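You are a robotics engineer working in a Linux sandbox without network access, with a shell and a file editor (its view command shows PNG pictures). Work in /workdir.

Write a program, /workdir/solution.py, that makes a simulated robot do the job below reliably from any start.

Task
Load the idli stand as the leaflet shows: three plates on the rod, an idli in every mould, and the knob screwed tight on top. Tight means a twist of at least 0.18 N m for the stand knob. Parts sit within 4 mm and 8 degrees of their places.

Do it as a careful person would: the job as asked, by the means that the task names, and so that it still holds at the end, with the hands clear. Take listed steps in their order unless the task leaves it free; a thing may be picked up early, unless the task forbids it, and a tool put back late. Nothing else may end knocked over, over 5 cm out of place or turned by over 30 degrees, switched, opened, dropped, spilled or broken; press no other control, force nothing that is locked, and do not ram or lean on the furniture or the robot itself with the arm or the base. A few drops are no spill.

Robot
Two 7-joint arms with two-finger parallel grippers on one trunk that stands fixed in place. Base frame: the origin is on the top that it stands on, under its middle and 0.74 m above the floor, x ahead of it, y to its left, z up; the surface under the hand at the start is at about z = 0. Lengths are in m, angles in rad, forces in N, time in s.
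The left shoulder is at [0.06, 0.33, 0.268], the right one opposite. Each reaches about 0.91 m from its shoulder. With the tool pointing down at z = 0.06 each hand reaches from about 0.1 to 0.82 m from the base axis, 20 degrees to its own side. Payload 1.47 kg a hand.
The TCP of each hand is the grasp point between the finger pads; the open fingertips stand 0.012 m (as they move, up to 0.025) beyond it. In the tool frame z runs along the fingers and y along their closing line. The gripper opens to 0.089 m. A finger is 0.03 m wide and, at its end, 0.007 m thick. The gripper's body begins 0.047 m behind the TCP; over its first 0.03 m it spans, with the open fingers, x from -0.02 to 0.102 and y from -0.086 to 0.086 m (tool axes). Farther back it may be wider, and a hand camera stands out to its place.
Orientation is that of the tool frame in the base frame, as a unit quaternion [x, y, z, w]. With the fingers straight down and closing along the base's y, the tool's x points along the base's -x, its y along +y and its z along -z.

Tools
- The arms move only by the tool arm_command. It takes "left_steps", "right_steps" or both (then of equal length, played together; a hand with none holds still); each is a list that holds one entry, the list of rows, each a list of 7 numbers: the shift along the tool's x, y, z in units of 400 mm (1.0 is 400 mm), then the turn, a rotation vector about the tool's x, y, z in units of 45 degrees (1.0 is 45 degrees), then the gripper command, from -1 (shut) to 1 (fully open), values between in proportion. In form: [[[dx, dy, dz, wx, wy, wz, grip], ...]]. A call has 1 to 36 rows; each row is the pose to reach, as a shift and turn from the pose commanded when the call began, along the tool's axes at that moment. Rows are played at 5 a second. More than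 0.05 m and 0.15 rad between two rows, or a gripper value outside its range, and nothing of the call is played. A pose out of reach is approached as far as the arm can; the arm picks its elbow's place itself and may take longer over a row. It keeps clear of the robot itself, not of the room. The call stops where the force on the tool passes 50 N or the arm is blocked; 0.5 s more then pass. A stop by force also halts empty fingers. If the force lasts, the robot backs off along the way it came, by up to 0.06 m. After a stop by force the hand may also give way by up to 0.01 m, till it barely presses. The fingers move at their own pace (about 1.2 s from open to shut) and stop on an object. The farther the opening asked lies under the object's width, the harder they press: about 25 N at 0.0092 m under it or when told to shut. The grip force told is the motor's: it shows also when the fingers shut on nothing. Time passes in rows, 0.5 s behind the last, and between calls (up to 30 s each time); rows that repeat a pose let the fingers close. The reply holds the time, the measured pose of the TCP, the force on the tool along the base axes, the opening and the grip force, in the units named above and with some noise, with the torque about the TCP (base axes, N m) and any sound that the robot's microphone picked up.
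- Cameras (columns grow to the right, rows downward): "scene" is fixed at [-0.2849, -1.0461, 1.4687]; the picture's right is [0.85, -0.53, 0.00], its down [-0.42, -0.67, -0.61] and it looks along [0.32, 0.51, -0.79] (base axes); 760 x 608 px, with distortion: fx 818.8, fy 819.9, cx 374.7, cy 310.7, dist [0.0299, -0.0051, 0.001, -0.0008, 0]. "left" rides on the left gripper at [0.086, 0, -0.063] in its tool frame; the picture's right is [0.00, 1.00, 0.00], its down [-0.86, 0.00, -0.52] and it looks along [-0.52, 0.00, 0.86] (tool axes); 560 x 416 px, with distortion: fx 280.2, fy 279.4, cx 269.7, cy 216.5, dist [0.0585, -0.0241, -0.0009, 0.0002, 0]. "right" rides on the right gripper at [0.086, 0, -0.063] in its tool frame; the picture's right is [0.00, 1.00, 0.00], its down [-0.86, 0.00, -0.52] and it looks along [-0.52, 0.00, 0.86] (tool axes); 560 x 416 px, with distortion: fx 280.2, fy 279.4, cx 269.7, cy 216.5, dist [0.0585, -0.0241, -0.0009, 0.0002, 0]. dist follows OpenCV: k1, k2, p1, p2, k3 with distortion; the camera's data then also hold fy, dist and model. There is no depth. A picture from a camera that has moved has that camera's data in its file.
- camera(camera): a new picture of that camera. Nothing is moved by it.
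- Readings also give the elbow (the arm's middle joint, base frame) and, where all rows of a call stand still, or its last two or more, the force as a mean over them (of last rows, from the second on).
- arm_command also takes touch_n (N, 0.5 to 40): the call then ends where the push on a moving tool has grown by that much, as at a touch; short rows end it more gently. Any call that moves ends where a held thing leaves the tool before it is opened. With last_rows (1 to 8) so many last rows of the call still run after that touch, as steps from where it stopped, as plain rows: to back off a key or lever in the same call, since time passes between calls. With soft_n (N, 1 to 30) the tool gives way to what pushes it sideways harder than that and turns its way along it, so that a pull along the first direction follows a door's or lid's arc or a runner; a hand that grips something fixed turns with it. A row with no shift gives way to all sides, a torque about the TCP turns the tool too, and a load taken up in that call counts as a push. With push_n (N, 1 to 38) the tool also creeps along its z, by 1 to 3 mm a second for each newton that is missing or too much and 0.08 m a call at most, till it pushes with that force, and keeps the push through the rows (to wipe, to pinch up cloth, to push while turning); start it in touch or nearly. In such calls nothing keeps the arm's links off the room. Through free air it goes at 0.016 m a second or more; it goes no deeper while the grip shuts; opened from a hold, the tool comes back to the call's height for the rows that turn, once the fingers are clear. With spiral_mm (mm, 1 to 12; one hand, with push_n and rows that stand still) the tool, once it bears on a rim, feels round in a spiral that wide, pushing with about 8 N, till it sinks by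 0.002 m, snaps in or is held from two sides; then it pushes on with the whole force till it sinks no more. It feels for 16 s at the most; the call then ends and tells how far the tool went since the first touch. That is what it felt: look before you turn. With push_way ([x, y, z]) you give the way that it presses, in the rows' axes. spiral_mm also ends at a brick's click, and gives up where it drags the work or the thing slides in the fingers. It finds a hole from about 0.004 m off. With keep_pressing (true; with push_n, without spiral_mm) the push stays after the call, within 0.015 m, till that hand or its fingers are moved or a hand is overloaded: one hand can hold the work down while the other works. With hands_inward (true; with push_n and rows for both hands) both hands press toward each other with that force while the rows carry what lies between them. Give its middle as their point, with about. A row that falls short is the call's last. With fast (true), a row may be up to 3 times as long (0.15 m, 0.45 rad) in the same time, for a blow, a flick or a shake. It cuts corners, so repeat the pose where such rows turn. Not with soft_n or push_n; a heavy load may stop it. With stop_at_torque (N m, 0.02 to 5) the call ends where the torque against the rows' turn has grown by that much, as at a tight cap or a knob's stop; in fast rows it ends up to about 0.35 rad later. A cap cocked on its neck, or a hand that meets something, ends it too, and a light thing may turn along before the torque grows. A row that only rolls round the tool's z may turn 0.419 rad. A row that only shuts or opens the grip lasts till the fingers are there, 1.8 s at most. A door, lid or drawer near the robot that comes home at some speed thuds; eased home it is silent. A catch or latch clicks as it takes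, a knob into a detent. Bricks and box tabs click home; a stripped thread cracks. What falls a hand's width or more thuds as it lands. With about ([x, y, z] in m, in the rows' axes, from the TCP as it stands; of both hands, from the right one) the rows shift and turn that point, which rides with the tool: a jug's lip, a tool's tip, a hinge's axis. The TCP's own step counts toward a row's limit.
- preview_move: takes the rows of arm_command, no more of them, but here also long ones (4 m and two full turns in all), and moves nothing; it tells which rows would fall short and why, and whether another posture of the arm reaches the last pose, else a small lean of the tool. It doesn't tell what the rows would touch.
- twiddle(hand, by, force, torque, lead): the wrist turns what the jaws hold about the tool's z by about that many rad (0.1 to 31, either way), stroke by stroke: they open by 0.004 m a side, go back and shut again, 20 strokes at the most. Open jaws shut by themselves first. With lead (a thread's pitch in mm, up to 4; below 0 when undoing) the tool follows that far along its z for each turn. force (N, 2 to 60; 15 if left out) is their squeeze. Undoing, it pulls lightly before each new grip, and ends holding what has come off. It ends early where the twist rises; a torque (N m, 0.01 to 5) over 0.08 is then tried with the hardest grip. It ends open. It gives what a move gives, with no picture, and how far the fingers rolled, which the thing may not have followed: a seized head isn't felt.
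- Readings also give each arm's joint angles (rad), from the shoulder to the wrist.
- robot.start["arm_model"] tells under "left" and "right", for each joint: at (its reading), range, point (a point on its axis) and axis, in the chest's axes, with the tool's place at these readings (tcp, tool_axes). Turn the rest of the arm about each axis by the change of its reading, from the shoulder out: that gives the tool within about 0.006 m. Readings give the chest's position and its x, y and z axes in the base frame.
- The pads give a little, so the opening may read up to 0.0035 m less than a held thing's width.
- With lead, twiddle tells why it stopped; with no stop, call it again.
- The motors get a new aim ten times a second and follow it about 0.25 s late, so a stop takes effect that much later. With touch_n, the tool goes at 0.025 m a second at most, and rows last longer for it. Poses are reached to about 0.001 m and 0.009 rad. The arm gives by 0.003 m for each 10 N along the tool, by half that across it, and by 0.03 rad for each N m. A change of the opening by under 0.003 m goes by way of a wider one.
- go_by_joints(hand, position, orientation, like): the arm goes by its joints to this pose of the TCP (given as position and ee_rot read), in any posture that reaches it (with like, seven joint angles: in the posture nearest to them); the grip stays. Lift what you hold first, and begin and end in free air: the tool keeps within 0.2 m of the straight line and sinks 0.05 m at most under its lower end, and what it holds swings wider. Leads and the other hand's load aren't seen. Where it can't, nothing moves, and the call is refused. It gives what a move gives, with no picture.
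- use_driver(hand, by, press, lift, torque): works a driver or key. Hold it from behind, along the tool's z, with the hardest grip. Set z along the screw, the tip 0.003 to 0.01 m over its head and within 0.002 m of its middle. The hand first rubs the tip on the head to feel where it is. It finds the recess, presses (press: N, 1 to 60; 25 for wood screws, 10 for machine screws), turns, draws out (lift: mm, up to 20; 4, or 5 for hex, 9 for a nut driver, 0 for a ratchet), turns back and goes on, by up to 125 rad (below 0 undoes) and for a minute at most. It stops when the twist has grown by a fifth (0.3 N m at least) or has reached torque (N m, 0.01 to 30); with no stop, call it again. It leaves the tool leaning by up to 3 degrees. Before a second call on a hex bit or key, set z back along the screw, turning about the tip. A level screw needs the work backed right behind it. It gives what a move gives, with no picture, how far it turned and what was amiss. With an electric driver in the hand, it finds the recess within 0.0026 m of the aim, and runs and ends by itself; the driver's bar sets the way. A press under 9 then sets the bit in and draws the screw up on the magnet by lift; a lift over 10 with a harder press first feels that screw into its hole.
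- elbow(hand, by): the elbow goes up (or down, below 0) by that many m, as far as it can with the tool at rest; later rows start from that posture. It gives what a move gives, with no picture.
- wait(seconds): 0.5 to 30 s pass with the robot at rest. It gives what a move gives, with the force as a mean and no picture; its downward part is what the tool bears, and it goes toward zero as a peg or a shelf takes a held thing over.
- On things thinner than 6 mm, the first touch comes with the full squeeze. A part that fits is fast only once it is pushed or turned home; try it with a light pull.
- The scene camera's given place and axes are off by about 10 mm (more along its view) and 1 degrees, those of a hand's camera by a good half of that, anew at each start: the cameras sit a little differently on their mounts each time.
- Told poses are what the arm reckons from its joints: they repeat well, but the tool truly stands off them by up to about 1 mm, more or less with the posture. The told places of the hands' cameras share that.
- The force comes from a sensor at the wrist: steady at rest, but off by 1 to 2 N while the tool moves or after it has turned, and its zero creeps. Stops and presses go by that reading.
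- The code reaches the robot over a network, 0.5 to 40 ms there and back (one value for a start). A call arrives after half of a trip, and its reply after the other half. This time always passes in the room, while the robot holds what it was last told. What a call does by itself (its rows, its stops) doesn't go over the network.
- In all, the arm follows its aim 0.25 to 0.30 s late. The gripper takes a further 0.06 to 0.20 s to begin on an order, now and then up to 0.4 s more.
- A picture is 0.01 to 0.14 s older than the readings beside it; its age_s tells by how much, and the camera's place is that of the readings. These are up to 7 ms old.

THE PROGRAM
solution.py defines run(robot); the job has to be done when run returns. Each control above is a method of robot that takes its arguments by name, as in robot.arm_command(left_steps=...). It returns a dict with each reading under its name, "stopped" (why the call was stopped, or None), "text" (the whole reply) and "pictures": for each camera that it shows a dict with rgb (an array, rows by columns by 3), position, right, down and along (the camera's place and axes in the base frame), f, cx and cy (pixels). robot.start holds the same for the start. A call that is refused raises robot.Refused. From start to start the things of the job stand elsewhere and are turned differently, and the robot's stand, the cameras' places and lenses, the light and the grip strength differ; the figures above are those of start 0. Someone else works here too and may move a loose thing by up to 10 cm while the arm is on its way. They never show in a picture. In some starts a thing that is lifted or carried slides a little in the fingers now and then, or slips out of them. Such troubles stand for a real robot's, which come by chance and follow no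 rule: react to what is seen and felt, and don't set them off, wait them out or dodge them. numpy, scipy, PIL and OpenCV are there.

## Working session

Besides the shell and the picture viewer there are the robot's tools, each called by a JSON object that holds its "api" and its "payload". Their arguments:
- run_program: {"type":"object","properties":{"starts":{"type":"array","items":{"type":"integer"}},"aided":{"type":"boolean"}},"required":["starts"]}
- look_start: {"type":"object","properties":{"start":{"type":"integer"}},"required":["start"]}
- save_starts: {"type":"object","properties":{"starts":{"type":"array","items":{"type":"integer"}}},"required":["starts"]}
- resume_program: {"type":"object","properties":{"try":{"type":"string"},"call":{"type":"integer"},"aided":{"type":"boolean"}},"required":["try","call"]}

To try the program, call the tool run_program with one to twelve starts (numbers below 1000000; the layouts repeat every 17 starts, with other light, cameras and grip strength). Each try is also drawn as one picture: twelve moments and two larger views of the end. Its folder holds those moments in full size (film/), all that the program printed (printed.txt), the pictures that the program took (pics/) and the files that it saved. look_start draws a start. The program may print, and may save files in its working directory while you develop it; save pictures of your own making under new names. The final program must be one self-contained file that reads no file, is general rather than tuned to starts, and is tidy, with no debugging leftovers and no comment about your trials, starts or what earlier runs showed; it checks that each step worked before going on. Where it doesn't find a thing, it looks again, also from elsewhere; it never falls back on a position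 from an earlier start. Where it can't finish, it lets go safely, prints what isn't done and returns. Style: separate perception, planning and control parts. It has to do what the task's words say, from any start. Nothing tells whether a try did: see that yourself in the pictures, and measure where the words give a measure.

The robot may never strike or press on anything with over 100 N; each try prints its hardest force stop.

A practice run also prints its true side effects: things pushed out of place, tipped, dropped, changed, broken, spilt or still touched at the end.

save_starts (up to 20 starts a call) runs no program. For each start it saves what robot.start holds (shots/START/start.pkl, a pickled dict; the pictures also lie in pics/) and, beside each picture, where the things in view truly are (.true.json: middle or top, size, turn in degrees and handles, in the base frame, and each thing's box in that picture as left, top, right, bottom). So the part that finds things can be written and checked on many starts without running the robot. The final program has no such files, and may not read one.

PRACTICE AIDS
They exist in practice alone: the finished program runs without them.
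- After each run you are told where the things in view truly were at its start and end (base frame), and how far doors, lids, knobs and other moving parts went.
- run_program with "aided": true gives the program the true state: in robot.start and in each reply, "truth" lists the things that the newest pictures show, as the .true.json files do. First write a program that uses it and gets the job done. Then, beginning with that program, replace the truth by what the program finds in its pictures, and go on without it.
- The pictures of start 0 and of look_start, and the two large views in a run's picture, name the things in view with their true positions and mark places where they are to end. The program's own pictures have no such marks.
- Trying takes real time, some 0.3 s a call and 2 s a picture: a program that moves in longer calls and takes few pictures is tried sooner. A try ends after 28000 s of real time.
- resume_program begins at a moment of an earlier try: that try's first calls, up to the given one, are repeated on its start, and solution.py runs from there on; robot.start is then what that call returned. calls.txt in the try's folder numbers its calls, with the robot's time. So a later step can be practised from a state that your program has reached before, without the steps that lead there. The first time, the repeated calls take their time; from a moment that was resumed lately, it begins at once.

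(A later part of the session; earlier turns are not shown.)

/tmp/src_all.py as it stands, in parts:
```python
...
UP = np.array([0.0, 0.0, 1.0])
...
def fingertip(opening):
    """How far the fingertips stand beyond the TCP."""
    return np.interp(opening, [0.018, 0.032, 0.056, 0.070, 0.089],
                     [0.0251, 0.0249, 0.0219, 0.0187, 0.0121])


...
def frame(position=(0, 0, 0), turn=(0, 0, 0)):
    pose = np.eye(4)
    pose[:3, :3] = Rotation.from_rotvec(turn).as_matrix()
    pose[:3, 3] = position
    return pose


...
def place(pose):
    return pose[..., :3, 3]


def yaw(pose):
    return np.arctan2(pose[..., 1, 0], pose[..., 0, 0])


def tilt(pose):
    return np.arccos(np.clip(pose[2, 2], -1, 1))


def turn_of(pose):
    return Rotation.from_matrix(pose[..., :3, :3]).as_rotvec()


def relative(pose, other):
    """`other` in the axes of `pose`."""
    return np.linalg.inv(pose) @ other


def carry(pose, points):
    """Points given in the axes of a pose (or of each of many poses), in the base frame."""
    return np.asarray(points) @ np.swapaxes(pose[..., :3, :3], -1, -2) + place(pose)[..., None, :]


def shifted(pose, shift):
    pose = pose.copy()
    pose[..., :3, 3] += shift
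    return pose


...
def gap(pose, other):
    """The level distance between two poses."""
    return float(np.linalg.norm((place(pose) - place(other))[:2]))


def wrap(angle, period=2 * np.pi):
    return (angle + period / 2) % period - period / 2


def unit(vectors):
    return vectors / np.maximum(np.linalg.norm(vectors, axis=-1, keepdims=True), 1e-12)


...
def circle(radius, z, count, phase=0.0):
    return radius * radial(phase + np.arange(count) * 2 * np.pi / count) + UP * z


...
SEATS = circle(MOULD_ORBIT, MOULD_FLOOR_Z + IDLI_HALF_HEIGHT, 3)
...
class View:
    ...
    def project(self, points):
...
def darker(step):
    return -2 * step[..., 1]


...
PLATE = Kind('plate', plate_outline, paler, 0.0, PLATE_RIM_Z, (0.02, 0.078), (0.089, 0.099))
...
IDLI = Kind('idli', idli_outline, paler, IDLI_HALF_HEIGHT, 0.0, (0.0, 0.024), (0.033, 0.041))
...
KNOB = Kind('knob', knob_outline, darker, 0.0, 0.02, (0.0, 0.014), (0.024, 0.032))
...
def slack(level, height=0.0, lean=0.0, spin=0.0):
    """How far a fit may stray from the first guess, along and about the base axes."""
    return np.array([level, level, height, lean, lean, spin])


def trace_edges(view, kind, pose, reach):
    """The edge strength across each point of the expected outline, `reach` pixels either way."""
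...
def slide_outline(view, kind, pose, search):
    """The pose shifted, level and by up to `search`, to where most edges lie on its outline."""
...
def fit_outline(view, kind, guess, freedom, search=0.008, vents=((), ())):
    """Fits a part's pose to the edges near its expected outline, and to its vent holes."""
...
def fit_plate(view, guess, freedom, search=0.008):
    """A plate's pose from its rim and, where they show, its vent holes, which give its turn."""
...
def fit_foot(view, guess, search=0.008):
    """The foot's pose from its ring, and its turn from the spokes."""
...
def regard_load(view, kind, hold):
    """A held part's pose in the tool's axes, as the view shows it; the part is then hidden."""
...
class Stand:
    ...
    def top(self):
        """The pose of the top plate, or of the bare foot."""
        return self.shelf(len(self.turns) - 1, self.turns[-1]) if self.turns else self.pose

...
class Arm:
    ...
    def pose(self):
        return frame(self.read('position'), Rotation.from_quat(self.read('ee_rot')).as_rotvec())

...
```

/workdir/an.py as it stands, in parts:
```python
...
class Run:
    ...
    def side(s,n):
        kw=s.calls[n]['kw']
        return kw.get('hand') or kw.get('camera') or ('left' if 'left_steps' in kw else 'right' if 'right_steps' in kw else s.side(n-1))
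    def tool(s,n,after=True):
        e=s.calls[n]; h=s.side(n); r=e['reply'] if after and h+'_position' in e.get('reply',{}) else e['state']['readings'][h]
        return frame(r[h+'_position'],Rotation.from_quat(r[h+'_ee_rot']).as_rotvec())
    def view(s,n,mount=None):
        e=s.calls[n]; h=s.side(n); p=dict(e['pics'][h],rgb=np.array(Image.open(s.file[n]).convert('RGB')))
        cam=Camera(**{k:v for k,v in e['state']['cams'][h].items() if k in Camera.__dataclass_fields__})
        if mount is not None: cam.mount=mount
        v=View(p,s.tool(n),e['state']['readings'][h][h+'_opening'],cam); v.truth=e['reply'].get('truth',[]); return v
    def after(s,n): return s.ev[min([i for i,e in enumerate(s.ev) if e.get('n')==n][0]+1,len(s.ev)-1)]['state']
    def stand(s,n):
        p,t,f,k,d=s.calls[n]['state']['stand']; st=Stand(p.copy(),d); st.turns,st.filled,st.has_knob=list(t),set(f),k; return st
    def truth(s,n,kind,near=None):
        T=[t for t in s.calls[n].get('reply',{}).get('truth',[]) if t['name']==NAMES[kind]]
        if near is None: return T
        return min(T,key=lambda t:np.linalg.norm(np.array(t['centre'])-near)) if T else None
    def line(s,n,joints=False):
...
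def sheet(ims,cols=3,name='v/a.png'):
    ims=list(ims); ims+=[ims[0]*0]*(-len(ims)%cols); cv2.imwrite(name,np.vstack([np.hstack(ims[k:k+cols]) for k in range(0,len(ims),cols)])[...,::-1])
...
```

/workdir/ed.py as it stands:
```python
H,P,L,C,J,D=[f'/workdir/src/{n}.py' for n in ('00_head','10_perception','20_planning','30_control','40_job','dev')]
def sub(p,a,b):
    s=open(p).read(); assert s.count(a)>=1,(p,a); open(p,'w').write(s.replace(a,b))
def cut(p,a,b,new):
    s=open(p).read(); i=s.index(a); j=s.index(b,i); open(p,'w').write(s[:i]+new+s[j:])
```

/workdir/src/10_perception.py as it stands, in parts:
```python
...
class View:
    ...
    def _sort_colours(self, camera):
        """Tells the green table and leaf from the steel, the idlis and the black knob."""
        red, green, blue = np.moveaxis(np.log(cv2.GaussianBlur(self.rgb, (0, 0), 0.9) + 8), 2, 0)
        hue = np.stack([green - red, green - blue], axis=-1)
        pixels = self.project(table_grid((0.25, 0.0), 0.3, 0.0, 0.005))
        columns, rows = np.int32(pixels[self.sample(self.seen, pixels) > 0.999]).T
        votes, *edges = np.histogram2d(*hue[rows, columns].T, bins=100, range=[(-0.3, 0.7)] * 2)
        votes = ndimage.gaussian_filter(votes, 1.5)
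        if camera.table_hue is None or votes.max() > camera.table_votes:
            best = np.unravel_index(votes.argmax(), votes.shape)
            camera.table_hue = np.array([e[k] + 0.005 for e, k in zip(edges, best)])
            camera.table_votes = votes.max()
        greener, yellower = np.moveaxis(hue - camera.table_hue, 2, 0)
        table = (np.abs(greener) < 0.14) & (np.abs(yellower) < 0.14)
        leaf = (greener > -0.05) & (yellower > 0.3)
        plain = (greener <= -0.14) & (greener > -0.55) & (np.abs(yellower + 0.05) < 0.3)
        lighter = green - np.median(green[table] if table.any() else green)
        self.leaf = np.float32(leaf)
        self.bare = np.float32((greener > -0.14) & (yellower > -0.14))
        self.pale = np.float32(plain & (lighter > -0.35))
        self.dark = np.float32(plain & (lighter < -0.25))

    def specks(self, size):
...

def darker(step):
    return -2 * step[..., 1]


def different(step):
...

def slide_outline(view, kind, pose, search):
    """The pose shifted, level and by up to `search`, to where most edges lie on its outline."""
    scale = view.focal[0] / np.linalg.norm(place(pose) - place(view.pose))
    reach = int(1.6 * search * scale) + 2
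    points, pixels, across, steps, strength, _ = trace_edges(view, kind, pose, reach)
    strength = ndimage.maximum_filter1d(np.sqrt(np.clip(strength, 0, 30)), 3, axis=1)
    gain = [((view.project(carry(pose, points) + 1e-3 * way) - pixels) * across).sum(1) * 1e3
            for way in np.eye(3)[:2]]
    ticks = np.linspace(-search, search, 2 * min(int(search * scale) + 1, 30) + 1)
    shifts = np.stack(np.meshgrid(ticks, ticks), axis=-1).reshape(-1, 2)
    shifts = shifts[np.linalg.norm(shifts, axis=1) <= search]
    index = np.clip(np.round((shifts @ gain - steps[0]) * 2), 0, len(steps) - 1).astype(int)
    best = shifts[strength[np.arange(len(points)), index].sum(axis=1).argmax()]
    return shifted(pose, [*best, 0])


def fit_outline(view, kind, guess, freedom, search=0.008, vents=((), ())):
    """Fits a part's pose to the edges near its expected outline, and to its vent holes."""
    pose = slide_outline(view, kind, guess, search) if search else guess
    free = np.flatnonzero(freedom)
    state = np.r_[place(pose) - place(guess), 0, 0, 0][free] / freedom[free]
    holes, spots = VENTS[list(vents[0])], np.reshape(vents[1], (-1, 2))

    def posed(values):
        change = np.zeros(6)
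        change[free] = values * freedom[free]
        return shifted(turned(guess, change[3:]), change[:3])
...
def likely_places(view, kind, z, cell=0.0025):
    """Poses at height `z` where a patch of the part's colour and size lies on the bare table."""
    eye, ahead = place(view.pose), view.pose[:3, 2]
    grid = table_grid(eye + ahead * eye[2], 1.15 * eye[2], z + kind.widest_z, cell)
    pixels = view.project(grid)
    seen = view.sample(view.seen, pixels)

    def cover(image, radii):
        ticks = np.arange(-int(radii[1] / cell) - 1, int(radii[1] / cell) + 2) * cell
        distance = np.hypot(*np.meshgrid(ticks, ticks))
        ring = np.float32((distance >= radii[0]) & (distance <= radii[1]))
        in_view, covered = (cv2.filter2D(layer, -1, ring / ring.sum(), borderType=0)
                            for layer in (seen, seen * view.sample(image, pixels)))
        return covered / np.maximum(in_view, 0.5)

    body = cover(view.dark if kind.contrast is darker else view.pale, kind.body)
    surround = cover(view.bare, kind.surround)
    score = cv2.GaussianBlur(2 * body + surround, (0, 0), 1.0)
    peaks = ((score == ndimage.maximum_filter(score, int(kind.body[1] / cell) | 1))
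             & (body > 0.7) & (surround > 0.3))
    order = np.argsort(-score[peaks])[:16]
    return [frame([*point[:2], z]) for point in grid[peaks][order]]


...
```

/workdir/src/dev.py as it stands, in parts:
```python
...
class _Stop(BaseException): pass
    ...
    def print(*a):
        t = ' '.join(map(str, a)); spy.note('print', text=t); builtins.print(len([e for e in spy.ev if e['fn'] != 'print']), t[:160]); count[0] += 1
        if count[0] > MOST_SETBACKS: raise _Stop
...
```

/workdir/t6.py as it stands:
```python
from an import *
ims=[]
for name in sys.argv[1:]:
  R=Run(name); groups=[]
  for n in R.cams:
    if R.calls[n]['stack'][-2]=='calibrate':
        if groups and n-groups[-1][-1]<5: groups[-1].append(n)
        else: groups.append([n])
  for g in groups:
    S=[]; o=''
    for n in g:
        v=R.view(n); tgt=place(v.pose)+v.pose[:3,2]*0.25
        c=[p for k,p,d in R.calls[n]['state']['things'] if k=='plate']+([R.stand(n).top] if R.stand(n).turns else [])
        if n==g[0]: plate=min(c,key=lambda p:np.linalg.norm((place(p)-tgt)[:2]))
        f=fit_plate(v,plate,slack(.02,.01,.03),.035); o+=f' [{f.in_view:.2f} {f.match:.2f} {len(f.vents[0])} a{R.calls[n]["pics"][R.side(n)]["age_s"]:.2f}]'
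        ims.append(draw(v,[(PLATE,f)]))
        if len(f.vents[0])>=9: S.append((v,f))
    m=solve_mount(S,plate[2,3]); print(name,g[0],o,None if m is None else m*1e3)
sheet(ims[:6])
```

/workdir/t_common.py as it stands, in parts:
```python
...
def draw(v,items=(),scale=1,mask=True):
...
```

View /workdir/v/a.png

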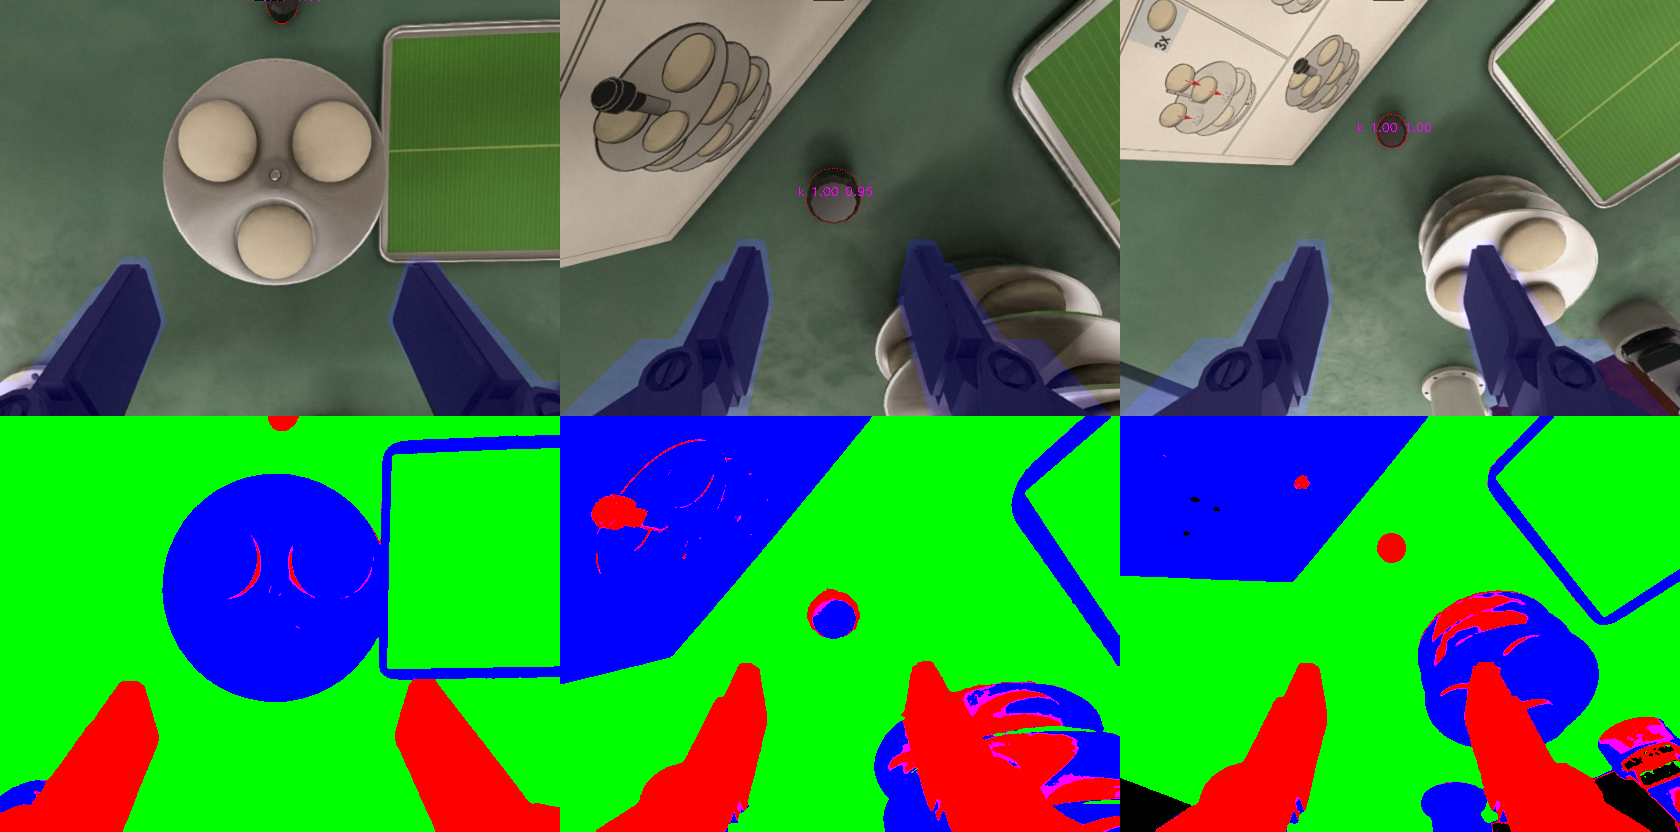

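```bash
cd /workdir && python3 an.py 014_start105 116 141; python3 an.py 014_start105 157 176;  python3 - <<'EOF'
from an import *
R=Run('014_start108'); print(R.calls[67]['reply']['left_gripper_force'],R.calls[68]['reply']['text'][300:700]); print(R.calls[214]['reply']['text'][320:600])
print(R.calls[213]['reply']['truth'][:2])
for nm in ('014_start105','014_start108'):
  R=Run(nm); import collections; c=collections.Counter()
  for e in R.ev: c[e['stack'][-4] if len(e['stack'])>3 else '']+=e['cpu']
  print({k:round(v) for k,v in c.items() if v>3},sum(c.values()),len(R.cams))
EOF
```

```text
116 L fetch/travel t223 p530.6,314.6,117.4 h-112/-30 o40.0 F0,-0,-1 Mz-0.03
117 L fetch/travel t224 p533.4,295.3,117.8 h-120/-31 o40.0 F1,0,-1 Mz-0.03
118 L fetch/look PIC
119 L take/travel t225 p530.7,296.5,117.5 h-120/-31 o40.0 F1,-0,-1 Mz-0.05
120 L take/lower t229 p530.5,296.1,43.1 h-120/-31 o40.0 F-0,0,0 Mz0.02
121 L take/set_fingers t230 p530.4,296.2,43.0 h-120/-31 o17.6 F-0,0,0 Mz-0.01
122 L take/rise_to t231 p531.1,295.6,83.0 h-120/-31 o17.6 F-0,0,-1 Mz0.01
123 L thread_plate/look PIC
124 L thread_plate/travel t234 p398.7,268.7,228.0 h-132/-31 o17.6 F0,0,-1 Mz-0.01
125 L look_at_stand/look PIC
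126 L thread_plate/travel t236 p343.1,57.7,208.9 h-173/-31 o17.6 F0,0,-1 Mz0.00
127 L thread_plate/look PIC
128 L feel_for_rod/settle t237 p343.2,58.9,192.0 h-173/-31 o17.6 F0,0,-1 Mz0.01
129 L feel_for_rod/settle t238 p343.3,57.9,191.6 h-173/-31 o17.6 F-0,0,-1 Mz0.01
130 L feel_for_rod/lower t241 p343.2,57.6,164.5 h-173/-31 o17.6 F0,-0,-1 Mz0.00
131 L seat_plate/lower t246 p343.4,58.2,69.2 h-173/-31 o17.6 F0,-0,-1 Mz-0.02
132 L seat_plate/look PIC
133 L seat_plate/lower t249 p343.4,58.7,63.1 h-173/-31 o17.6 F-0,0,0 Mz0.00 STOP touch
134 L release/set_fingers t250 p343.4,58.7,63.0 h-173/-31 o40.0 F0,-0,0 Mz-0.01
135 L seat_plate/rise_to t251 p344.0,58.2,195.2 h-173/-31 o40.0 F0,0,-0 Mz-0.01
136 L inspect/travel t252 p385.0,70.1,135.5 h-165/-26 o89.0 F0,0,-0 Mz-0.01
137 L seat_plate/inspect PIC
138 L park/travel t257 p423.6,536.1,215.2 h-10/-26 o89.0 F0,1,-0 Mz-0.05
139 L park/travel t260 p267.9,693.3,400.7 h60/-26 o89.0 F0,0,-0 Mz0.00
140 L restore_posture/unfold t261 p267.9,693.4,400.3 h60/-26 o89.0 F0,0,-0 Mz0.00
141 R calibrate/travel t267 p342.5,36.8,182.1 h-75/-0 o89.0 F1,-0,-0 Mz-0.07
157 R survey/look PIC
158 R fetch/travel t296 p380.8,-394.2,100.9 h-15/0 o70.1 F0,-1,-0 Mz-0.08
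159 R fetch/look PIC
160 R take/travel t298 p382.3,-392.9,101.4 h-15/-0 o70.1 F0,-0,-0 Mz-0.07
161 R take/lower t302 p383.3,-392.7,26.6 h-15/-0 o70.1 F-0,-0,0 Mz0.00
162 R take/set_fingers t303 p383.3,-392.7,26.7 h-15/-0 o55.0 F-0,-0,0 Mz-0.01
163 R take/rise_to t304 p382.9,-393.0,66.9 h-15/-0 o55.0 F0,0,0 Mz-0.02
164 R seat_idli/travel t308 p290.8,59.7,195.7 h15/-0 o55.0 F-0,0,-0 Mz-0.01
165 R look_at_stand/look PIC
166 R fill_moulds/seat_idli t314 p290.0,59.1,69.5 h16/0 o55.0 F0,0,-0 Mz0.01
167 R seat_idli/look PIC
168 R seat_idli/settle t315 p289.8,59.1,63.3 h16/0 o55.0 F0,-0,-0 Mz0.01
169 R seat_idli/lower t318 p290.6,59.0,53.1 h15/-0 o55.0 F0,-0,0 Mz-0.01 STOP touch
170 R release/set_fingers t319 p290.6,59.0,53.1 h15/-0 o66.6 F0,-0,0 Mz0.00
171 R seat_idli/rise_to t321 p291.5,58.4,195.0 h15/-0 o66.6 F0,-0,-0 Mz-0.01
172 R inspect/travel t323 p309.2,15.2,156.3 h60/-26 o89.0 F-0,0,-0 Mz-0.02
173 R seat_idli/inspect PIC
174 R inspect/travel t325 p310.2,13.5,256.3 h60/-26 o89.0 F0,0,-0 Mz0.02
175 R seat_idli/inspect PIC
176 R fetch/travel t328 p159.9,143.9,100.5 h90/0 o70.1 F0,1,0 Mz0.02
28.0 9, 0.2448, 0.4759]
right_position: [0.27, -0.6939, 0.4004]
right_ee_rot: [0.843, -0.49, 0.193, 0.112]
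right_contact_force: [-1.2, -0.7, 0.3]
right_moment: [0.2, -0.22, 0.06]
right_opening: 0.0888
right_gripper_force: 0.0
right_joint angles: [-1.011, -0.536, -0.028, 2.208, -0.024, 1.019, 0.024]
right_elbow: [0.0031, -0.2419, 0.5471]
left joints allow a turn about the tool's z of: [0.349, -6.109]
ch
ft hand out of reach, approached as far as the arm can: row 7 (row 7: the arm would meet the other arm; short by 0.025 m and 0.052 rad)
right_position: [0.2658, -0.6941, 0.4002]
right_ee_rot: [0.843, -0.49, 0.193, 0.11]
right_contact_force: [-0.2, -0.5, 0.1]
right_moment: [0.09, 
[{'name': 'idli stand foot', 'centre': [0.224, -0.01, 0.072], 'size': [0.132, 0.132, 0.145], 'yaw': 9.0, 'tilt': 0, 'foot_top_z': [0.0, 0.145]}, {'name': 'idli plate', 'centre': [0.224, -0.01, 0.039], 'size': [0.166, 0.166, 0.038], 'yaw': -111.0, 'tilt': 0, 'foot_top_z': [0.02, 0.058]}]
{'travel': 59, 'settle': 4} 70.34732188200002 164
{'travel': 44} 48.235449933999966 89
```

```bash
cd /workdir && cat > t7.py <<'EOF'
from an import *
R=Run(sys.argv[1]); st=pickle.load(open('shots/0/start.pkl','rb')); cmd={}; rows=[]
for n,e in R.calls.items():
    h=R.side(n)
    if e['fn']=='go_by_joints': cmd[h]=frame(e['kw']['position'],Rotation.from_quat(e['kw']['orientation']).as_rotvec()); continue
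    if e['fn']!='arm_command': continue
    rr=np.array(e['kw'][h+'_steps'][0]); r=rr[-1]; D=frame(r[:3]*.4,r[3:6]*np.pi/4); a,b=R.tool(n,False),R.tool(n)
    if e['reply']['stopped']: cmd[h]=b; continue
    cmd[h]=cmd.get(h,a)@D
    q0,q1=np.array(e['state']['readings'][h][h+'_joint angles']),np.array(e['reply'][h+'_joint angles'])
    e1=place(b)-place(a@D); e2=place(b)-place(cmd[h]); rows.append(np.r_[e1,e2]*1e3)
    if int(sys.argv[2])<=n<=int(sys.argv[3]): print(n,R.line(n).split()[2],len(rr),(place(a@D)-place(a))*1e3,e1*1e3,e2*1e3,np.degrees(turn_of(b@np.linalg.inv(cmd[h]))))
rows=np.array(rows); print(rows.std(0),[np.corrcoef(rows[1:,k],rows[:-1,k])[0,1].round(2) for k in range(3)])
EOF
python3 t7.py 014_start105 156 200; python3 - <<'EOF'
from an import *
R=Run('014_start108'); print(R.calls[68]['reply']['text'][650:])
EOF
```

```text
156 survey/travel 18 [  15.38 -588.34    1.5 ] [ 0.42 -0.56  0.7 ] [ 0.37 -0.35 -0.11] [ 0.49  0.07 -0.03]
158 fetch/travel 11 [  41.34  224.56 -299.2 ] [ 0.26 -1.26 -0.6 ] [0.39 0.93 1.15] [ 0.28  0.21 -0.2 ]
160 take/travel 2 [1.88 1.65 0.6 ] [-0.38 -0.35 -0.1 ] [0.02 0.57 1.05] [ 0.05  0.24 -0.38]
161 take/lower 16 [  0.   -0.  -74.9] [1.  0.2 0.1] [0.71 0.84 1.15] [ 0.05  0.24 -0.38]
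162 take/set_fingers 1 [0. 0. 0.] [0.  0.  0.1] [0.71 0.84 1.25] [0.05 0.24 0.09]
163 take/rise_to 3 [-0. -0. 40.] [-0.4 -0.3  0.2] [0.48 0.5  1.45] [0.05 0.24 0.09]
164 seat_idli/travel 15 [-93.35 451.98 128.1 ] [1.25 0.72 0.7 ] [1.54 0.96 2.92] [ 0.18  0.08 -0.26]
166 fill_moulds/seat_idli 27 [  -0.87   -0.4  -125.55] [ 0.07 -0.2  -0.65] [1.42 1.16 2.27] [ 0.16  0.14 -0.04]
168 seat_idli/settle 1 [ 0.32 -0.21 -6.92] [-0.52  0.21  0.72] [0.88 1.38 2.99] [0.03 0.19 0.18]
170 release/set_fingers 1 [0. 0. 0.] [0. 0. 0.] [0. 0. 0.] [-0. -0.  0.]
171 seat_idli/rise_to 5 [  0.    0.  141.9] [ 0.9 -0.6  0. ] [ 0.9 -0.6  0. ] [ 0.13 -0.1   0.  ]
172 inspect/travel 8 [ 19.04 -43.77 -39.14] [-1.34  0.57  0.44] [-0.37  0.06  0.37] [0.11 0.17 0.23]
174 inspect/travel 4 [ 1.13 -0.94 99.56] [-0.13 -0.76  0.44] [-0.2 -0.9  0.8] [0.04 0.15 0.29]
176 fetch/travel 8 [-151.18  128.98 -154.8 ] [ 0.88  1.42 -1.  ] [-0.37 -0.13  0.28] [-0.13 -0.17  0.12]
178 take/travel 2 [ 0.64 -0.61  1.  ] [-0.34 -0.19 -0.2 ] [-0.71 -0.32  0.08] [ 0.12  0.23 -0.04]
179 take/lower 16 [ -0.    0.  -74.8] [ 0.7 -0.   0.4] [-0.32 -0.16  0.48] [ 0.04  0.15 -0.04]
180 take/set_fingers 1 [0. 0. 0.] [0.  0.  0.1] [-0.32 -0.16  0.58] [ 0.04  0.15 -0.04]
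181 take/rise_to 3 [ 0.  0. 40.] [ 0.  -0.5 -0.4] [-0.21 -0.69  0.18] [ 0.2   0.15 -0.04]
182 seat_idli/travel 9 [ 198.87 -125.32  128.4 ] [0.23 1.12 1.1 ] [ 0.27 -0.14  0.33] [0.17 0.05 0.08]
184 fill_moulds/seat_idli 27 [  -0.22   -0.9  -125.21] [ 0.12 -0.    0.31] [0.29 0.23 0.63] [0.06 0.01 0.19]
186 seat_idli/settle 1 [ 1.24 -0.03 -8.31] [-0.14  0.13  0.01] [0.15 0.38 0.64] [ 0.13 -0.16  0.31]
188 release/set_fingers 1 [0. 0. 0.] [0. 0. 0.] [0. 0. 0.] [-0. -0. -0.]
189 seat_idli/rise_to 5 [  0.    0.  141.6] [-0.6 -0.4  0.5] [-0.6 -0.4  0.5] [ 0.09 -0.07 -0.  ]
190 inspect/travel 5 [  2.39  -4.07 -39.64] [-0.09 -0.93 -0.46] [-0.64 -1.27  0.03] [ 0.13 -0.12  0.01]
192 fetch/travel 8 [  60.95 -241.47  -49.9 ] [-0.95  0.37  0.2 ] [-1.43 -0.77 -0.21] [0.05 0.13 0.01]
194 take/travel 2 [-1.39 -1.48 -0.2 ] [0.59 0.18 0.2 ] [-0.84 -0.59 -0.  ] [-0.03  0.37  0.01]
195 take/lower 17 [  0.   -0.  -75.2] [-0.2 -0.7  0.1] [-1.52 -1.32  0.09] [0.13 0.05 0.01]
196 take/set_fingers 1 [0. 0. 0.] [0.  0.1 0.3] [-1.52 -1.22  0.39] [ 0.05 -0.04  0.01]
197 take/rise_to 3 [ 0.  0. 40.] [ 0.2 -0.1  0. ] [-1.35 -1.36  0.39] [ 0.13 -0.12 -0.15]
198 seat_idli/travel 11 [-62.55 329.19 124.1 ] [ 0.75  0.91 -0.8 ] [-0.   -0.58  0.23] [ 0.13  0.05 -0.15]
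200 fill_moulds/seat_idli 26 [  -0.86   -0.88 -122.2 ] [ 0.26 -0.52 -0.  ] [ 0.16 -0.81  0.23] [ 0.13  0.21 -0.15]
[0.7  0.53 0.63 0.74 0.53 0.69] [np.float64(-0.15), np.float64(-0.25), np.float64(-0.21)]
w a turn about the tool's z of: [0.349, -6.109]
chest position: [0.0, 0.0, 0.268]
chest axes: [[1.0, 0.0, 0.0], [0.0, 1.0, 0.0], [0.0, 0.0, 1.0]]
```

```bash
cd /workdir && cat > t8.py <<'EOF'
from an import *
ims=[]
for name in sys.argv[1:]:
  R=Run(name); o=[]
  for n in R.cams:
    s=R.calls[n]['stack']
    if s[-2]=='inspect' or s[-3] in('look_at_stand','seat_idli'):
        v=R.view(n); st=R.stand(n); ld=R.calls[n]['state']['loads'].get(R.side(n))
        if ld: regard_load(v,globals()[ld[0].upper()],ld[1])
        f=fit_plate(v,st.top,slack(.02),.012) if st.turns else fit_foot(v,st.top,.012)
        a=R.after(n)['stand']; t=R.truth(n,'plate',place(st.top)+UP*.019) if st.turns else R.truth(n,'foot',place(st.top))
        if len(a[1])>len(st.turns): continue
        e=(place(f.pose)-t['centre'])[:2]*1e3 if t else [0,0]
        o.append(f"{n}{R.side(n)[0]}{'I' if s[-2]=='inspect' else s[-3][0]} {f.in_view:.2f}/{f.match:.2f} {e[0]:.1f},{e[1]:.1f}")
        if f.match<.75: ims.append(draw(v,[(PLATE,f,f' #{n}')]))
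  print(' | '.join(o))
if ims: sheet(ims[:6])
EOF
python3 t8.py 014_start105 014_start108
```

```text
125ll 0.80/0.96 0.4,1.4 | 165rl 0.74/1.00 -0.3,1.9 | 167rs 0.35/0.74 -0.0,1.7 | 173rI 1.00/0.54 0.5,1.4 | 175rI 1.00/0.89 0.5,1.2 | 183rl 0.74/0.99 0.3,0.4 | 185rs 0.35/0.85 1.6,0.4 | 191rI 1.00/0.71 0.0,1.4 | 199rl 0.66/0.90 -0.0,1.0 | 201rs 0.70/0.55 -0.5,0.3 | 209rI 1.00/0.89 0.2,1.3 | 218rl 0.74/0.90 0.4,-0.5 | 239rl 0.61/0.95 -0.2,1.3 | 241rs 0.35/0.97 -0.4,0.9 | 248rI 1.00/0.53 0.5,1.7 | 250rI 1.00/0.93 0.8,1.7 | 260ll 0.74/0.93 1.2,1.9 | 262ls 0.39/0.78 1.7,3.5 | 270lI 1.00/0.99 1.7,0.5 | 278ll 0.73/1.00 1.2,0.7 | 280ls 0.46/1.00 1.7,1.4 | 288lI 1.00/1.00 0.3,-0.2 | 296ll 0.65/0.84 0.3,0.3 | 298ls 0.68/0.68 0.2,0.3 | 304lI 1.00/1.00 -0.0,0.1 | 314ll 0.64/0.85 0.7,-0.3 | 349rl 0.60/0.90 0.6,0.8 | 351rs 0.75/0.57 1.2,0.7 | 357rI 1.00/0.93 0.2,-0.4 | 365rl 0.57/0.91 0.7,0.7 | 367rs 0.73/0.61 0.4,0.9 | 375rI 1.00/0.92 0.2,-1.3 | 388rl 0.54/0.63 -0.2,-0.3 | 390rs 0.73/0.36 0.1,-0.6 | 396rI 1.00/0.96 -0.6,0.9 | 404rl 0.57/0.98 -0.9,1.4 | 406rs 0.47/0.96 -1.5,1.2 | 414rI 1.00/0.91 -0.0,1.4 | 422rl 0.51/0.98 -0.9,1.6 | 424rs 0.42/0.82 -1.6,1.9 | 432rI 1.00/0.91 -0.7,1.6 | 479lI 1.00/0.95 -0.0,0.6
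87lI 1.00/0.97 -0.5,0.4 | 96ll 0.74/0.95 -0.2,-2.0 | 134rl 0.75/1.00 0.6,-0.4 | 136rs 0.46/0.61 1.3,-0.5 | 143rI 1.00/0.91 1.5,-0.2 | 151rl 0.69/1.00 0.8,-0.2 | 153rs 0.71/0.56 0.6,-0.9 | 159rI 1.00/1.00 0.4,0.0 | 168rl 0.69/0.95 0.4,-0.0 | 170rs 0.72/0.71 0.9,0.4 | 178rI 1.00/1.00 0.5,-0.6 | 190ll 0.72/0.90 -0.3,-1.4 | 231rI 1.00/1.00 -0.3,-0.4 | 239rl 0.71/1.00 0.4,-0.1 | 241rs 0.36/0.89 0.6,0.5 | 249rI 1.00/0.98 0.4,0.3 | 257rl 0.62/0.72 0.7,0.2 | 259rs 0.71/0.49 0.3,-0.8 | 265rI 1.00/1.00 0.2,0.5 | 282rI 1.00/1.00 -0.1,0.0
```

View /workdir/v/a.png

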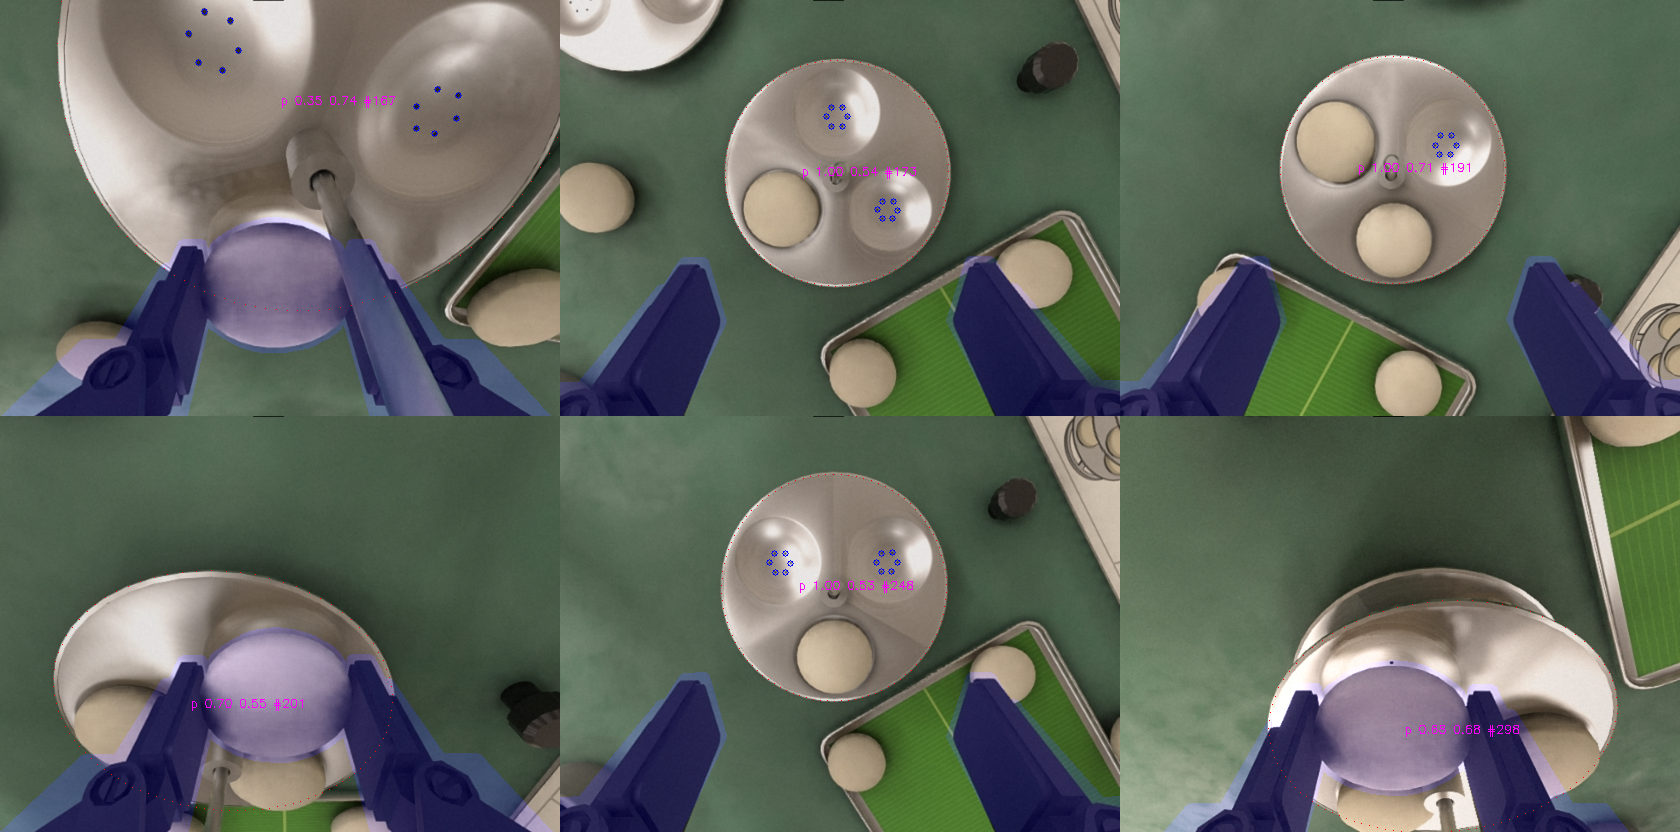

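```bash
cd /workdir && cat > t9.py <<'EOF'
from an import *
for name in sys.argv[1:]:
  R=Run(name); o=[]
  for n in R.cams:
    s=R.calls[n]['stack']
    if s[-2]=='inspect' and s[-3]=='seat_idli':
        k=max(m for m in range(n-6,n) if 'release' in R.calls[m]['stack']); T=R.tool(k); t=R.truth(n,'idli',place(T)-UP*.015); p=R.truth(n,'plate',np.array(t['centre'])+UP*.003)
        P=frame(np.array(p['centre'])-UP*.019,UP*np.radians(p['yaw']+30)); d=min(np.linalg.norm((carry(P,SEATS)-t['centre'])[:,:2],axis=1))
        v=R.view(n); st=R.stand(n); f=fit_plate(v,st.top,slack(.02,.003),.012); seats=carry(f.pose,SEATS); c=seats[np.linalg.norm(seats-t['centre'],axis=1).argmin()]; g=fit_outline(v,IDLI,frame(c),slack(.02,.001),.018)
        o.append(f"{n}{R.side(n)[0]} d{d*1e3:.1f} seen{gap(g.pose,frame(c))*1e3:.1f}({g.match:.2f}) tilt{t['tilt']} z{t['foot_top_z']} pt{p['tilt']} dz{(f.pose[2,3]-st.top[2,3])*1e3:.1f}")
  print('\n'.join(o))
EOF
python3 t9.py 014_start105 014_start108
```

```text
173r d0.9 seen0.1(0.61) tilt3 z[0.02, 0.05] pt2 dz1.7
175r d0.9 seen1.2(0.58) tilt3 z[0.02, 0.05] pt2 dz2.9
191r d2.3 seen1.8(1.00) tilt4 z[0.021, 0.05] pt2 dz1.3
209r d1.4 seen1.2(0.84) tilt1 z[0.023, 0.049] pt0 dz1.2
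248r d1.4 seen1.5(0.95) tilt2 z[0.059, 0.086] pt2 dz1.9
250r d1.4 seen1.4(0.70) tilt2 z[0.059, 0.086] pt2 dz2.8
270l d2.6 seen2.7(1.00) tilt5 z[0.058, 0.089] pt2 dz0.8
288l d1.2 seen1.6(0.95) tilt3 z[0.06, 0.088] pt0 dz0.6
304l d0.2 seen1.5(1.00) tilt2 z[0.06, 0.088] pt0 dz0.7
357r d2.9 seen3.4(0.95) tilt2 z[0.097, 0.124] pt2 dz0.5
375r d1.6 seen2.5(0.98) tilt1 z[0.097, 0.124] pt2 dz0.4
396r d0.8 seen1.5(0.98) tilt1 z[0.099, 0.125] pt1 dz-0.3
414r d2.1 seen3.0(0.97) tilt4 z[0.097, 0.127] pt0 dz0.1
432r d2.1 seen2.0(0.86) tilt3 z[0.098, 0.126] pt0 dz0.1
143r d0.8 seen0.7(0.84) tilt2 z[0.021, 0.049] pt2 dz0.9
159r d1.4 seen0.8(0.92) tilt2 z[0.022, 0.05] pt1 dz0.7
178r d0.7 seen1.2(0.80) tilt1 z[0.023, 0.049] pt0 dz0.6
249r d0.8 seen2.3(0.61) tilt2 z[0.059, 0.087] pt2 dz1.2
265r d0.8 seen0.4(0.98) tilt2 z[0.06, 0.088] pt1 dz0.6
```

```bash
cd /workdir && cat > /tmp/e.py <<'EOF'
from ed import *
cut(P,'def slide_outline','def fit_outline','''def slide_outline(view, kind, pose, search, depth):
    """The pose shifted to where most edges lie on its outline.

    It is shifted level by up to `search`, and along the line of sight by up to `depth`.
    """
    sight = place(view.pose) - place(pose)
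    scale = view.focal[0] / np.linalg.norm(sight)
    reach = int(1.6 * search * scale) + 2
    points, pixels, across, steps, strength, _ = trace_edges(view, kind, pose, reach)
    strength = ndimage.maximum_filter1d(np.sqrt(np.clip(strength, 0, 30)), 3, axis=1)
    gain = [((view.project(carry(pose, points) + 1e-3 * way) - pixels) * across).sum(1) * 1e3
            for way in np.eye(3)]
    ticks = np.linspace(-search, search, 2 * min(int(search * scale) + 1, 30) + 1)
    shifts = np.stack(np.meshgrid(ticks, ticks, 0), axis=-1).reshape(-1, 3)
    shifts = shifts[np.linalg.norm(shifts, axis=1) <= search]
    nearer = 0.003 * np.arange(-int(depth / 0.003), int(depth / 0.003) + 1)
    shifts = (shifts + np.multiply.outer(nearer, unit(sight))[:, None]).reshape(-1, 3)
    index = np.clip(np.round((shifts @ gain - steps[0]) * 2), 0, len(steps) - 1).astype(int)
    return shifted(pose, shifts[strength[np.arange(len(points)), index].sum(axis=1).argmax()])


''')
sub(P,'''    pose = slide_outline(view, kind, guess, search) if search else guess''','''    pose = slide_outline(view, kind, guess, search, 1.5 * freedom[2]) if search else guess''')
sub(P,'''        self.dark = np.float32(plain & (lighter < -0.25))
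''','''        self.plain = np.float32(plain)
''')
sub(P,'''def darker(step):
    return -2 * step[..., 1]
''','''def darker(step):
    """Black things are darker than what is round them or, where they shine, less green."""
    return np.maximum(-2 * step[..., 1], 2 * (step[..., 0] + step[..., 2]) - 4 * step[..., 1])
''')
sub(P,"view.dark if kind.contrast is darker else view.pale","view.plain if kind is KNOB else view.pale")
sub(P,'''    reach = int(1.6 * search * scale) + 2''','''    reach = int((1.6 * search + 0.5 * depth) * scale) + 2''')
EOF
PYTHONPATH=. python3 /tmp/e.py; python3 t6.py 014_start105; cat > t9.py <<'EOF'
from an import *
E=[]
for name in sys.argv[1:]:
  R=Run(name); o=[]
  for n in R.cams:
    s=R.calls[n]['stack']
    if s[-2]=='inspect' and s[-3]=='seat_idli' and 'rise_to' in R.calls[n-2]['stack']:
        k=max(m for m in range(n-6,n) if 'release' in R.calls[m]['stack']); T=R.tool(k); t=R.truth(n,'idli',place(T)-UP*.015); h=R.side(k)
        hold=R.calls[k-1]['state']['loads'][h][1]; rel=place(T@hold); X=T[:3,:2]; s=''
        for m in [m for m in R.cams if m<k and 'seat_idli' in R.calls[m]['stack'] and m>k-9]+[n]:
            v=R.view(m); st=R.stand(m)
            if m!=n: regard_load(v,IDLI,hold)
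            f=fit_plate(v,st.top,slack(.02,.001,.02),.012); seats=carry(f.pose,SEATS); c=seats[np.linalg.norm(seats-t['centre'],axis=1).argmin()]
            s+=f" | {f.match:.2f} t{np.degrees(tilt(f.pose)):.1f} {(rel-c)[:2]@X[:2]*1e3}"
        g=fit_outline(v,IDLI,frame(c),slack(.02,.002),.018); e=(place(g.pose)-c)[:2]@X[:2]*1e3; E.append(e)
        print(f"{n}{h[0]}{s} => {e} ({g.match:.2f}) z{(g.pose[2,3]-c[2])*1e3:.1f} tilt{t['tilt']}")
print(np.mean(E,0),np.std(E,0))
EOF
python3 t9.py 014_start105 014_start108
```

```text
014_start105 20  [0.94 1.00 18 a0.05] [1.00 1.00 18 a0.02] [0.95 1.00 18 a0.05] [1.00 1.00 18 a0.04] [1.00 1.00 18 a0.04] [-0.47 -2.6   8.17  1.79 -3.16  1.99]
014_start105 47  [0.95 1.00 18 a0.03] [1.00 1.00 18 a0.05] [0.96 1.00 18 a0.04] [1.00 1.00 18 a0.03] [1.00 1.00 18 a0.05] [-0.83 -3.43  8.47 -1.32 -1.29 -0.93]
014_start105 74  [0.97 1.00 18 a0.03] [1.00 1.00 18 a0.04] [0.96 1.00 18 a0.05] [1.00 1.00 18 a0.02] [1.00 1.00 18 a0.04] [-1.33 -3.18  8.42 -0.79  0.25  1.69]
014_start105 101  [0.95 1.00 18 a0.03] [1.00 0.99 18 a0.05] [0.96 1.00 18 a0.05] [1.00 1.00 18 a0.03] [1.00 1.00 18 a0.04] [-2.27 -2.52  8.42  2.35  4.98 -3.49]
014_start105 142  [1.00 0.97 18 a0.05] [1.00 1.00 18 a0.05] [1.00 0.98 18 a0.03] [1.00 1.00 18 a0.03] [1.00 0.98 18 a0.02] [-1.68  6.21  5.86 -5.39 -4.51  4.53]
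173r | 1.00 t0.2 [0.42 0.27] | 1.00 t0.3 [0.29 0.13] | 1.00 t1.8 [ 0.5  -0.15] => [-0.33 -0.52] (0.89) z-4.5 tilt3
191r | 1.00 t1.7 [-0.38  2.76] | 1.00 t1.8 [-0.49  2.85] | 1.00 t1.6 [-0.29  2.04] => [-0.67  1.77] (1.00) z-1.6 tilt4
209r | 1.00 t2.1 [-0.49 -0.64] | 0.81 t1.6 [ 0.04 -0.75] | 1.00 t0.2 [-0.25 -0.75] => [ 1.36 -0.2 ] (0.86) z-1.8 tilt1
248r | 0.98 t0.1 [-0.57  0.41] | 0.97 t0.1 [-0.19  0.4 ] | 1.00 t1.6 [-0.81  0.3 ] => [-0.52  0.75] (0.92) z-2.0 tilt2
270l | 0.99 t1.5 [-0.36 -4.22] | 1.00 t1.7 [-0.54 -4.09] | 1.00 t1.4 [-0.5  -4.01] => [-0.89 -2.65] (1.00) z-2.5 tilt5
288l | 1.00 t0.4 [-0.53 -1.48] | 1.00 t0.3 [-0.26 -0.47] | 1.00 t0.3 [-1.12 -1.89] => [-0.63 -1.54] (0.95) z-2.2 tilt3
304l | 0.84 t0.7 [0.07 0.3 ] | 0.73 t0.8 [0.38 0.67] | 1.00 t0.0 [ 0.74 -0.02] => [1.51 0.3 ] (1.00) z-1.5 tilt2
357r | 0.90 t0.2 [-0.08  0.56] | 0.92 t0.4 [-0.04  0.17] | 0.93 t2.1 [0.87 0.07] => [2.49 0.96] (1.00) z-2.0 tilt2
375r | 0.91 t0.2 [ 0.27 -0.08] | 0.88 t0.5 [0.23 0.3 ] | 0.93 t2.0 [0.22 0.28] => [1.61 0.37] (0.98) z-2.4 tilt1
396r | 0.92 t1.9 [-0.33 -0.32] | 0.94 t2.2 [-0.6  -0.31] | 0.96 t1.5 [-0.04 -0.28] => [ 0.64 -0.58] (1.00) z-1.9 tilt1
414r | 0.96 t0.4 [-1.01 -0.3 ] | 1.00 t0.9 [-1.13 -0.73] | 0.91 t0.0 [-1.39 -0.86] => [-2.7  -1.83] (0.97) z-2.8 tilt4
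432r | 1.00 t1.0 [-1.53 -0.67] | 0.97 t0.3 [-0.29 -0.41] | 0.91 t0.1 [-1.07 -0.64] => [-2.36 -0.32] (0.88) z-3.3 tilt3
143r | 1.00 t0.3 [0.63 0.24] | 1.00 t0.4 [0.05 0.09] | 1.00 t1.3 [0.54 0.35] => [-0.64 -0.03] (0.97) z-4.1 tilt2
159r | 0.98 t1.5 [-0.64 -0.44] | 0.78 t2.2 [-1.45 -0.26] | 1.00 t0.7 [-0.47 -0.11] => [-0.3   0.39] (0.89) z-2.1 tilt2
178r | 0.98 t0.5 [0.65 0.26] | 0.75 t0.4 [ 0.32 -0.07] | 1.00 t0.0 [ 1.37 -0.14] => [ 1.32 -0.19] (0.80) z-0.6 tilt1
249r | 1.00 t0.4 [-0.15  0.54] | 0.97 t0.4 [-0.7   0.52] | 1.00 t0.9 [0.01 0.64] => [-1.76 -0.96] (0.64) z-1.0 tilt2
265r | 0.80 t1.8 [-0.8  -0.46] | 0.88 t1.7 [-1.09 -0.82] | 1.00 t1.1 [-0.38 -0.6 ] => [-0.04 -0.65] (1.00) z-1.7 tilt2
[-0.11 -0.29] [1.4  1.04]
```

```bash
cd /workdir && python3 an.py 014_start105 182 188; python3 an.py 014_start105 259 267; python3 - <<'EOF'
from an import *
R=Run('014_start105'); ims=[]
for n in (183,185,191,260,262,270):
    a=R.after(n); st=R.stand(n+1); t=R.truth(n,'plate',place(st.top)+UP*.019); h=R.side(n); ld=a['loads'].get(h); i=R.truth(n,'idli',place(R.tool(n))-UP*.014)
    print(n,place(st.top)*1e3,wrap(np.degrees(yaw(st.top))-30-t['yaw'],120).round(1),t['centre'],t['yaw'],ld and (place(ld[1])*1e3, place(relative(R.tool(n),frame(i['centre'])))*1e3,i['tilt']))
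    v=R.view(n); ims.append(draw(v,[(PLATE,st.top)]+([(IDLI,v.tool@ld[1])] if ld else [])))
sheet(ims)
EOF
```

```text
182 R seat_idli/travel t338 p360.0,18.4,196.1 h105/-0 o55.0 F-0,-0,-0 Mz0.01
183 R look_at_stand/look PIC
184 R fill_moulds/seat_idli t344 p359.9,17.5,71.2 h105/-0 o55.0 F0,0,-0 Mz-0.01
185 R seat_idli/look PIC
186 R seat_idli/settle t345 p361.0,17.6,62.9 h105/-0 o55.0 F-0,0,-0 Mz-0.01
187 R seat_idli/lower t348 p361.3,17.8,53.4 h105/-0 o55.0 F0,0,0 Mz0.00 STOP touch
188 R release/set_fingers t349 p361.3,17.8,53.4 h105/-0 o66.6 F0,0,-0 Mz0.00
259 L seat_idli/travel t475 p313.3,98.5,193.5 h-45/0 o55.0 F-0,0,-0 Mz0.00
260 L look_at_stand/look PIC
261 L fill_moulds/seat_idli t480 p314.4,97.5,108.6 h-45/-0 o55.0 F0,0,0 Mz0.01
262 L seat_idli/look PIC
263 L seat_idli/settle t481 p315.0,99.7,99.9 h-45/0 o55.0 F0,0,0 Mz-0.01
264 L seat_idli/settle t482 p316.0,100.6,100.9 h-45/0 o55.0 F0,0,-0 Mz0.00
265 L seat_idli/settle t482 p315.7,100.8,99.6 h-45/-0 o55.0 F-0,0,-1 Mz0.00
266 L seat_idli/lower t485 p315.8,99.8,92.0 h-45/-0 o55.0 F0,0,0 Mz-0.01 STOP touch
267 L release/set_fingers t486 p315.8,99.8,91.9 h-45/-0 o66.6 F0,0,0 Mz0.00
183 [336.29  57.44  20.  ] 1.0 [0.336, 0.057, 0.039] -91.0 (array([-0.68, -0.12, 14.89]), array([-0.42, -0.04, 15.1 ]), 0)
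185 [337.64  57.4   20.  ] 1.0 [0.336, 0.057, 0.039] -91.0 (array([-0.68, -0.12, 14.89]), array([-1.49, -0.21, 14.2 ]), 0)
191 [336.02  58.42  20.  ] 0.7 [0.336, 0.057, 0.039] -91.0 None
260 [337.23  57.89  58.  ] -0.1 [0.336, 0.056, 0.077] -31.0 (array([-0.34, -1.06, 14.23]), array([ 0.15,  0.51, 13.5 ]), 3)
262 [337.68  59.52  58.  ] -1.5 [0.336, 0.056, 0.077] -31.0 (array([-0.34, -1.06, 14.23]), array([ 0.06,  0.67, 13.6 ]), 3)
270 [337.72  56.46  58.  ] 0.7 [0.336, 0.056, 0.077] -31.0 None
```

```bash
cd /workdir && python3 - <<'EOF'
from an import *
ims=[]
for nm,n,k in (('014_start105',105,137),('014_start108',49,87),('014_start108',113,143)):
    R=Run(nm); n=min(c for c in R.cams if c>=n); v=R.view(n,R.calls[k]['state']['cams'][R.side(n)]['mount']); op=R.calls[n]['state']['readings'][R.side(n)][R.side(n)+'_opening']
    for side in (-1,1):
        c=v.project(carry(v.tool,[(0,side*(op/2+.003),fingertip(op)-.008)]))[0].astype(int); S=5; x0,y0=c-[45,45]
        im=cv2.resize(np.uint8(255*(v.rgb[y0:y0+90,x0:x0+90]/255)**.6),None,fx=S,fy=S,interpolation=cv2.INTER_CUBIC)
        for x in (-.015,.015):
            for y in (0,.007):
                for z in (0,.01,.02):
                    u=(v.project(carry(v.tool,[(x,side*(op/2+y),fingertip(op)-z)]))[0]-[x0,y0]+.5)*S-.5; cv2.circle(im,tuple(np.int32(u.round())),2,(255,0,0) if y==0 else (255,255,0),-1)
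        ims.append(im)
sheet(ims[::2]+ims[1::2])
EOF
```

```text
(no output)
```

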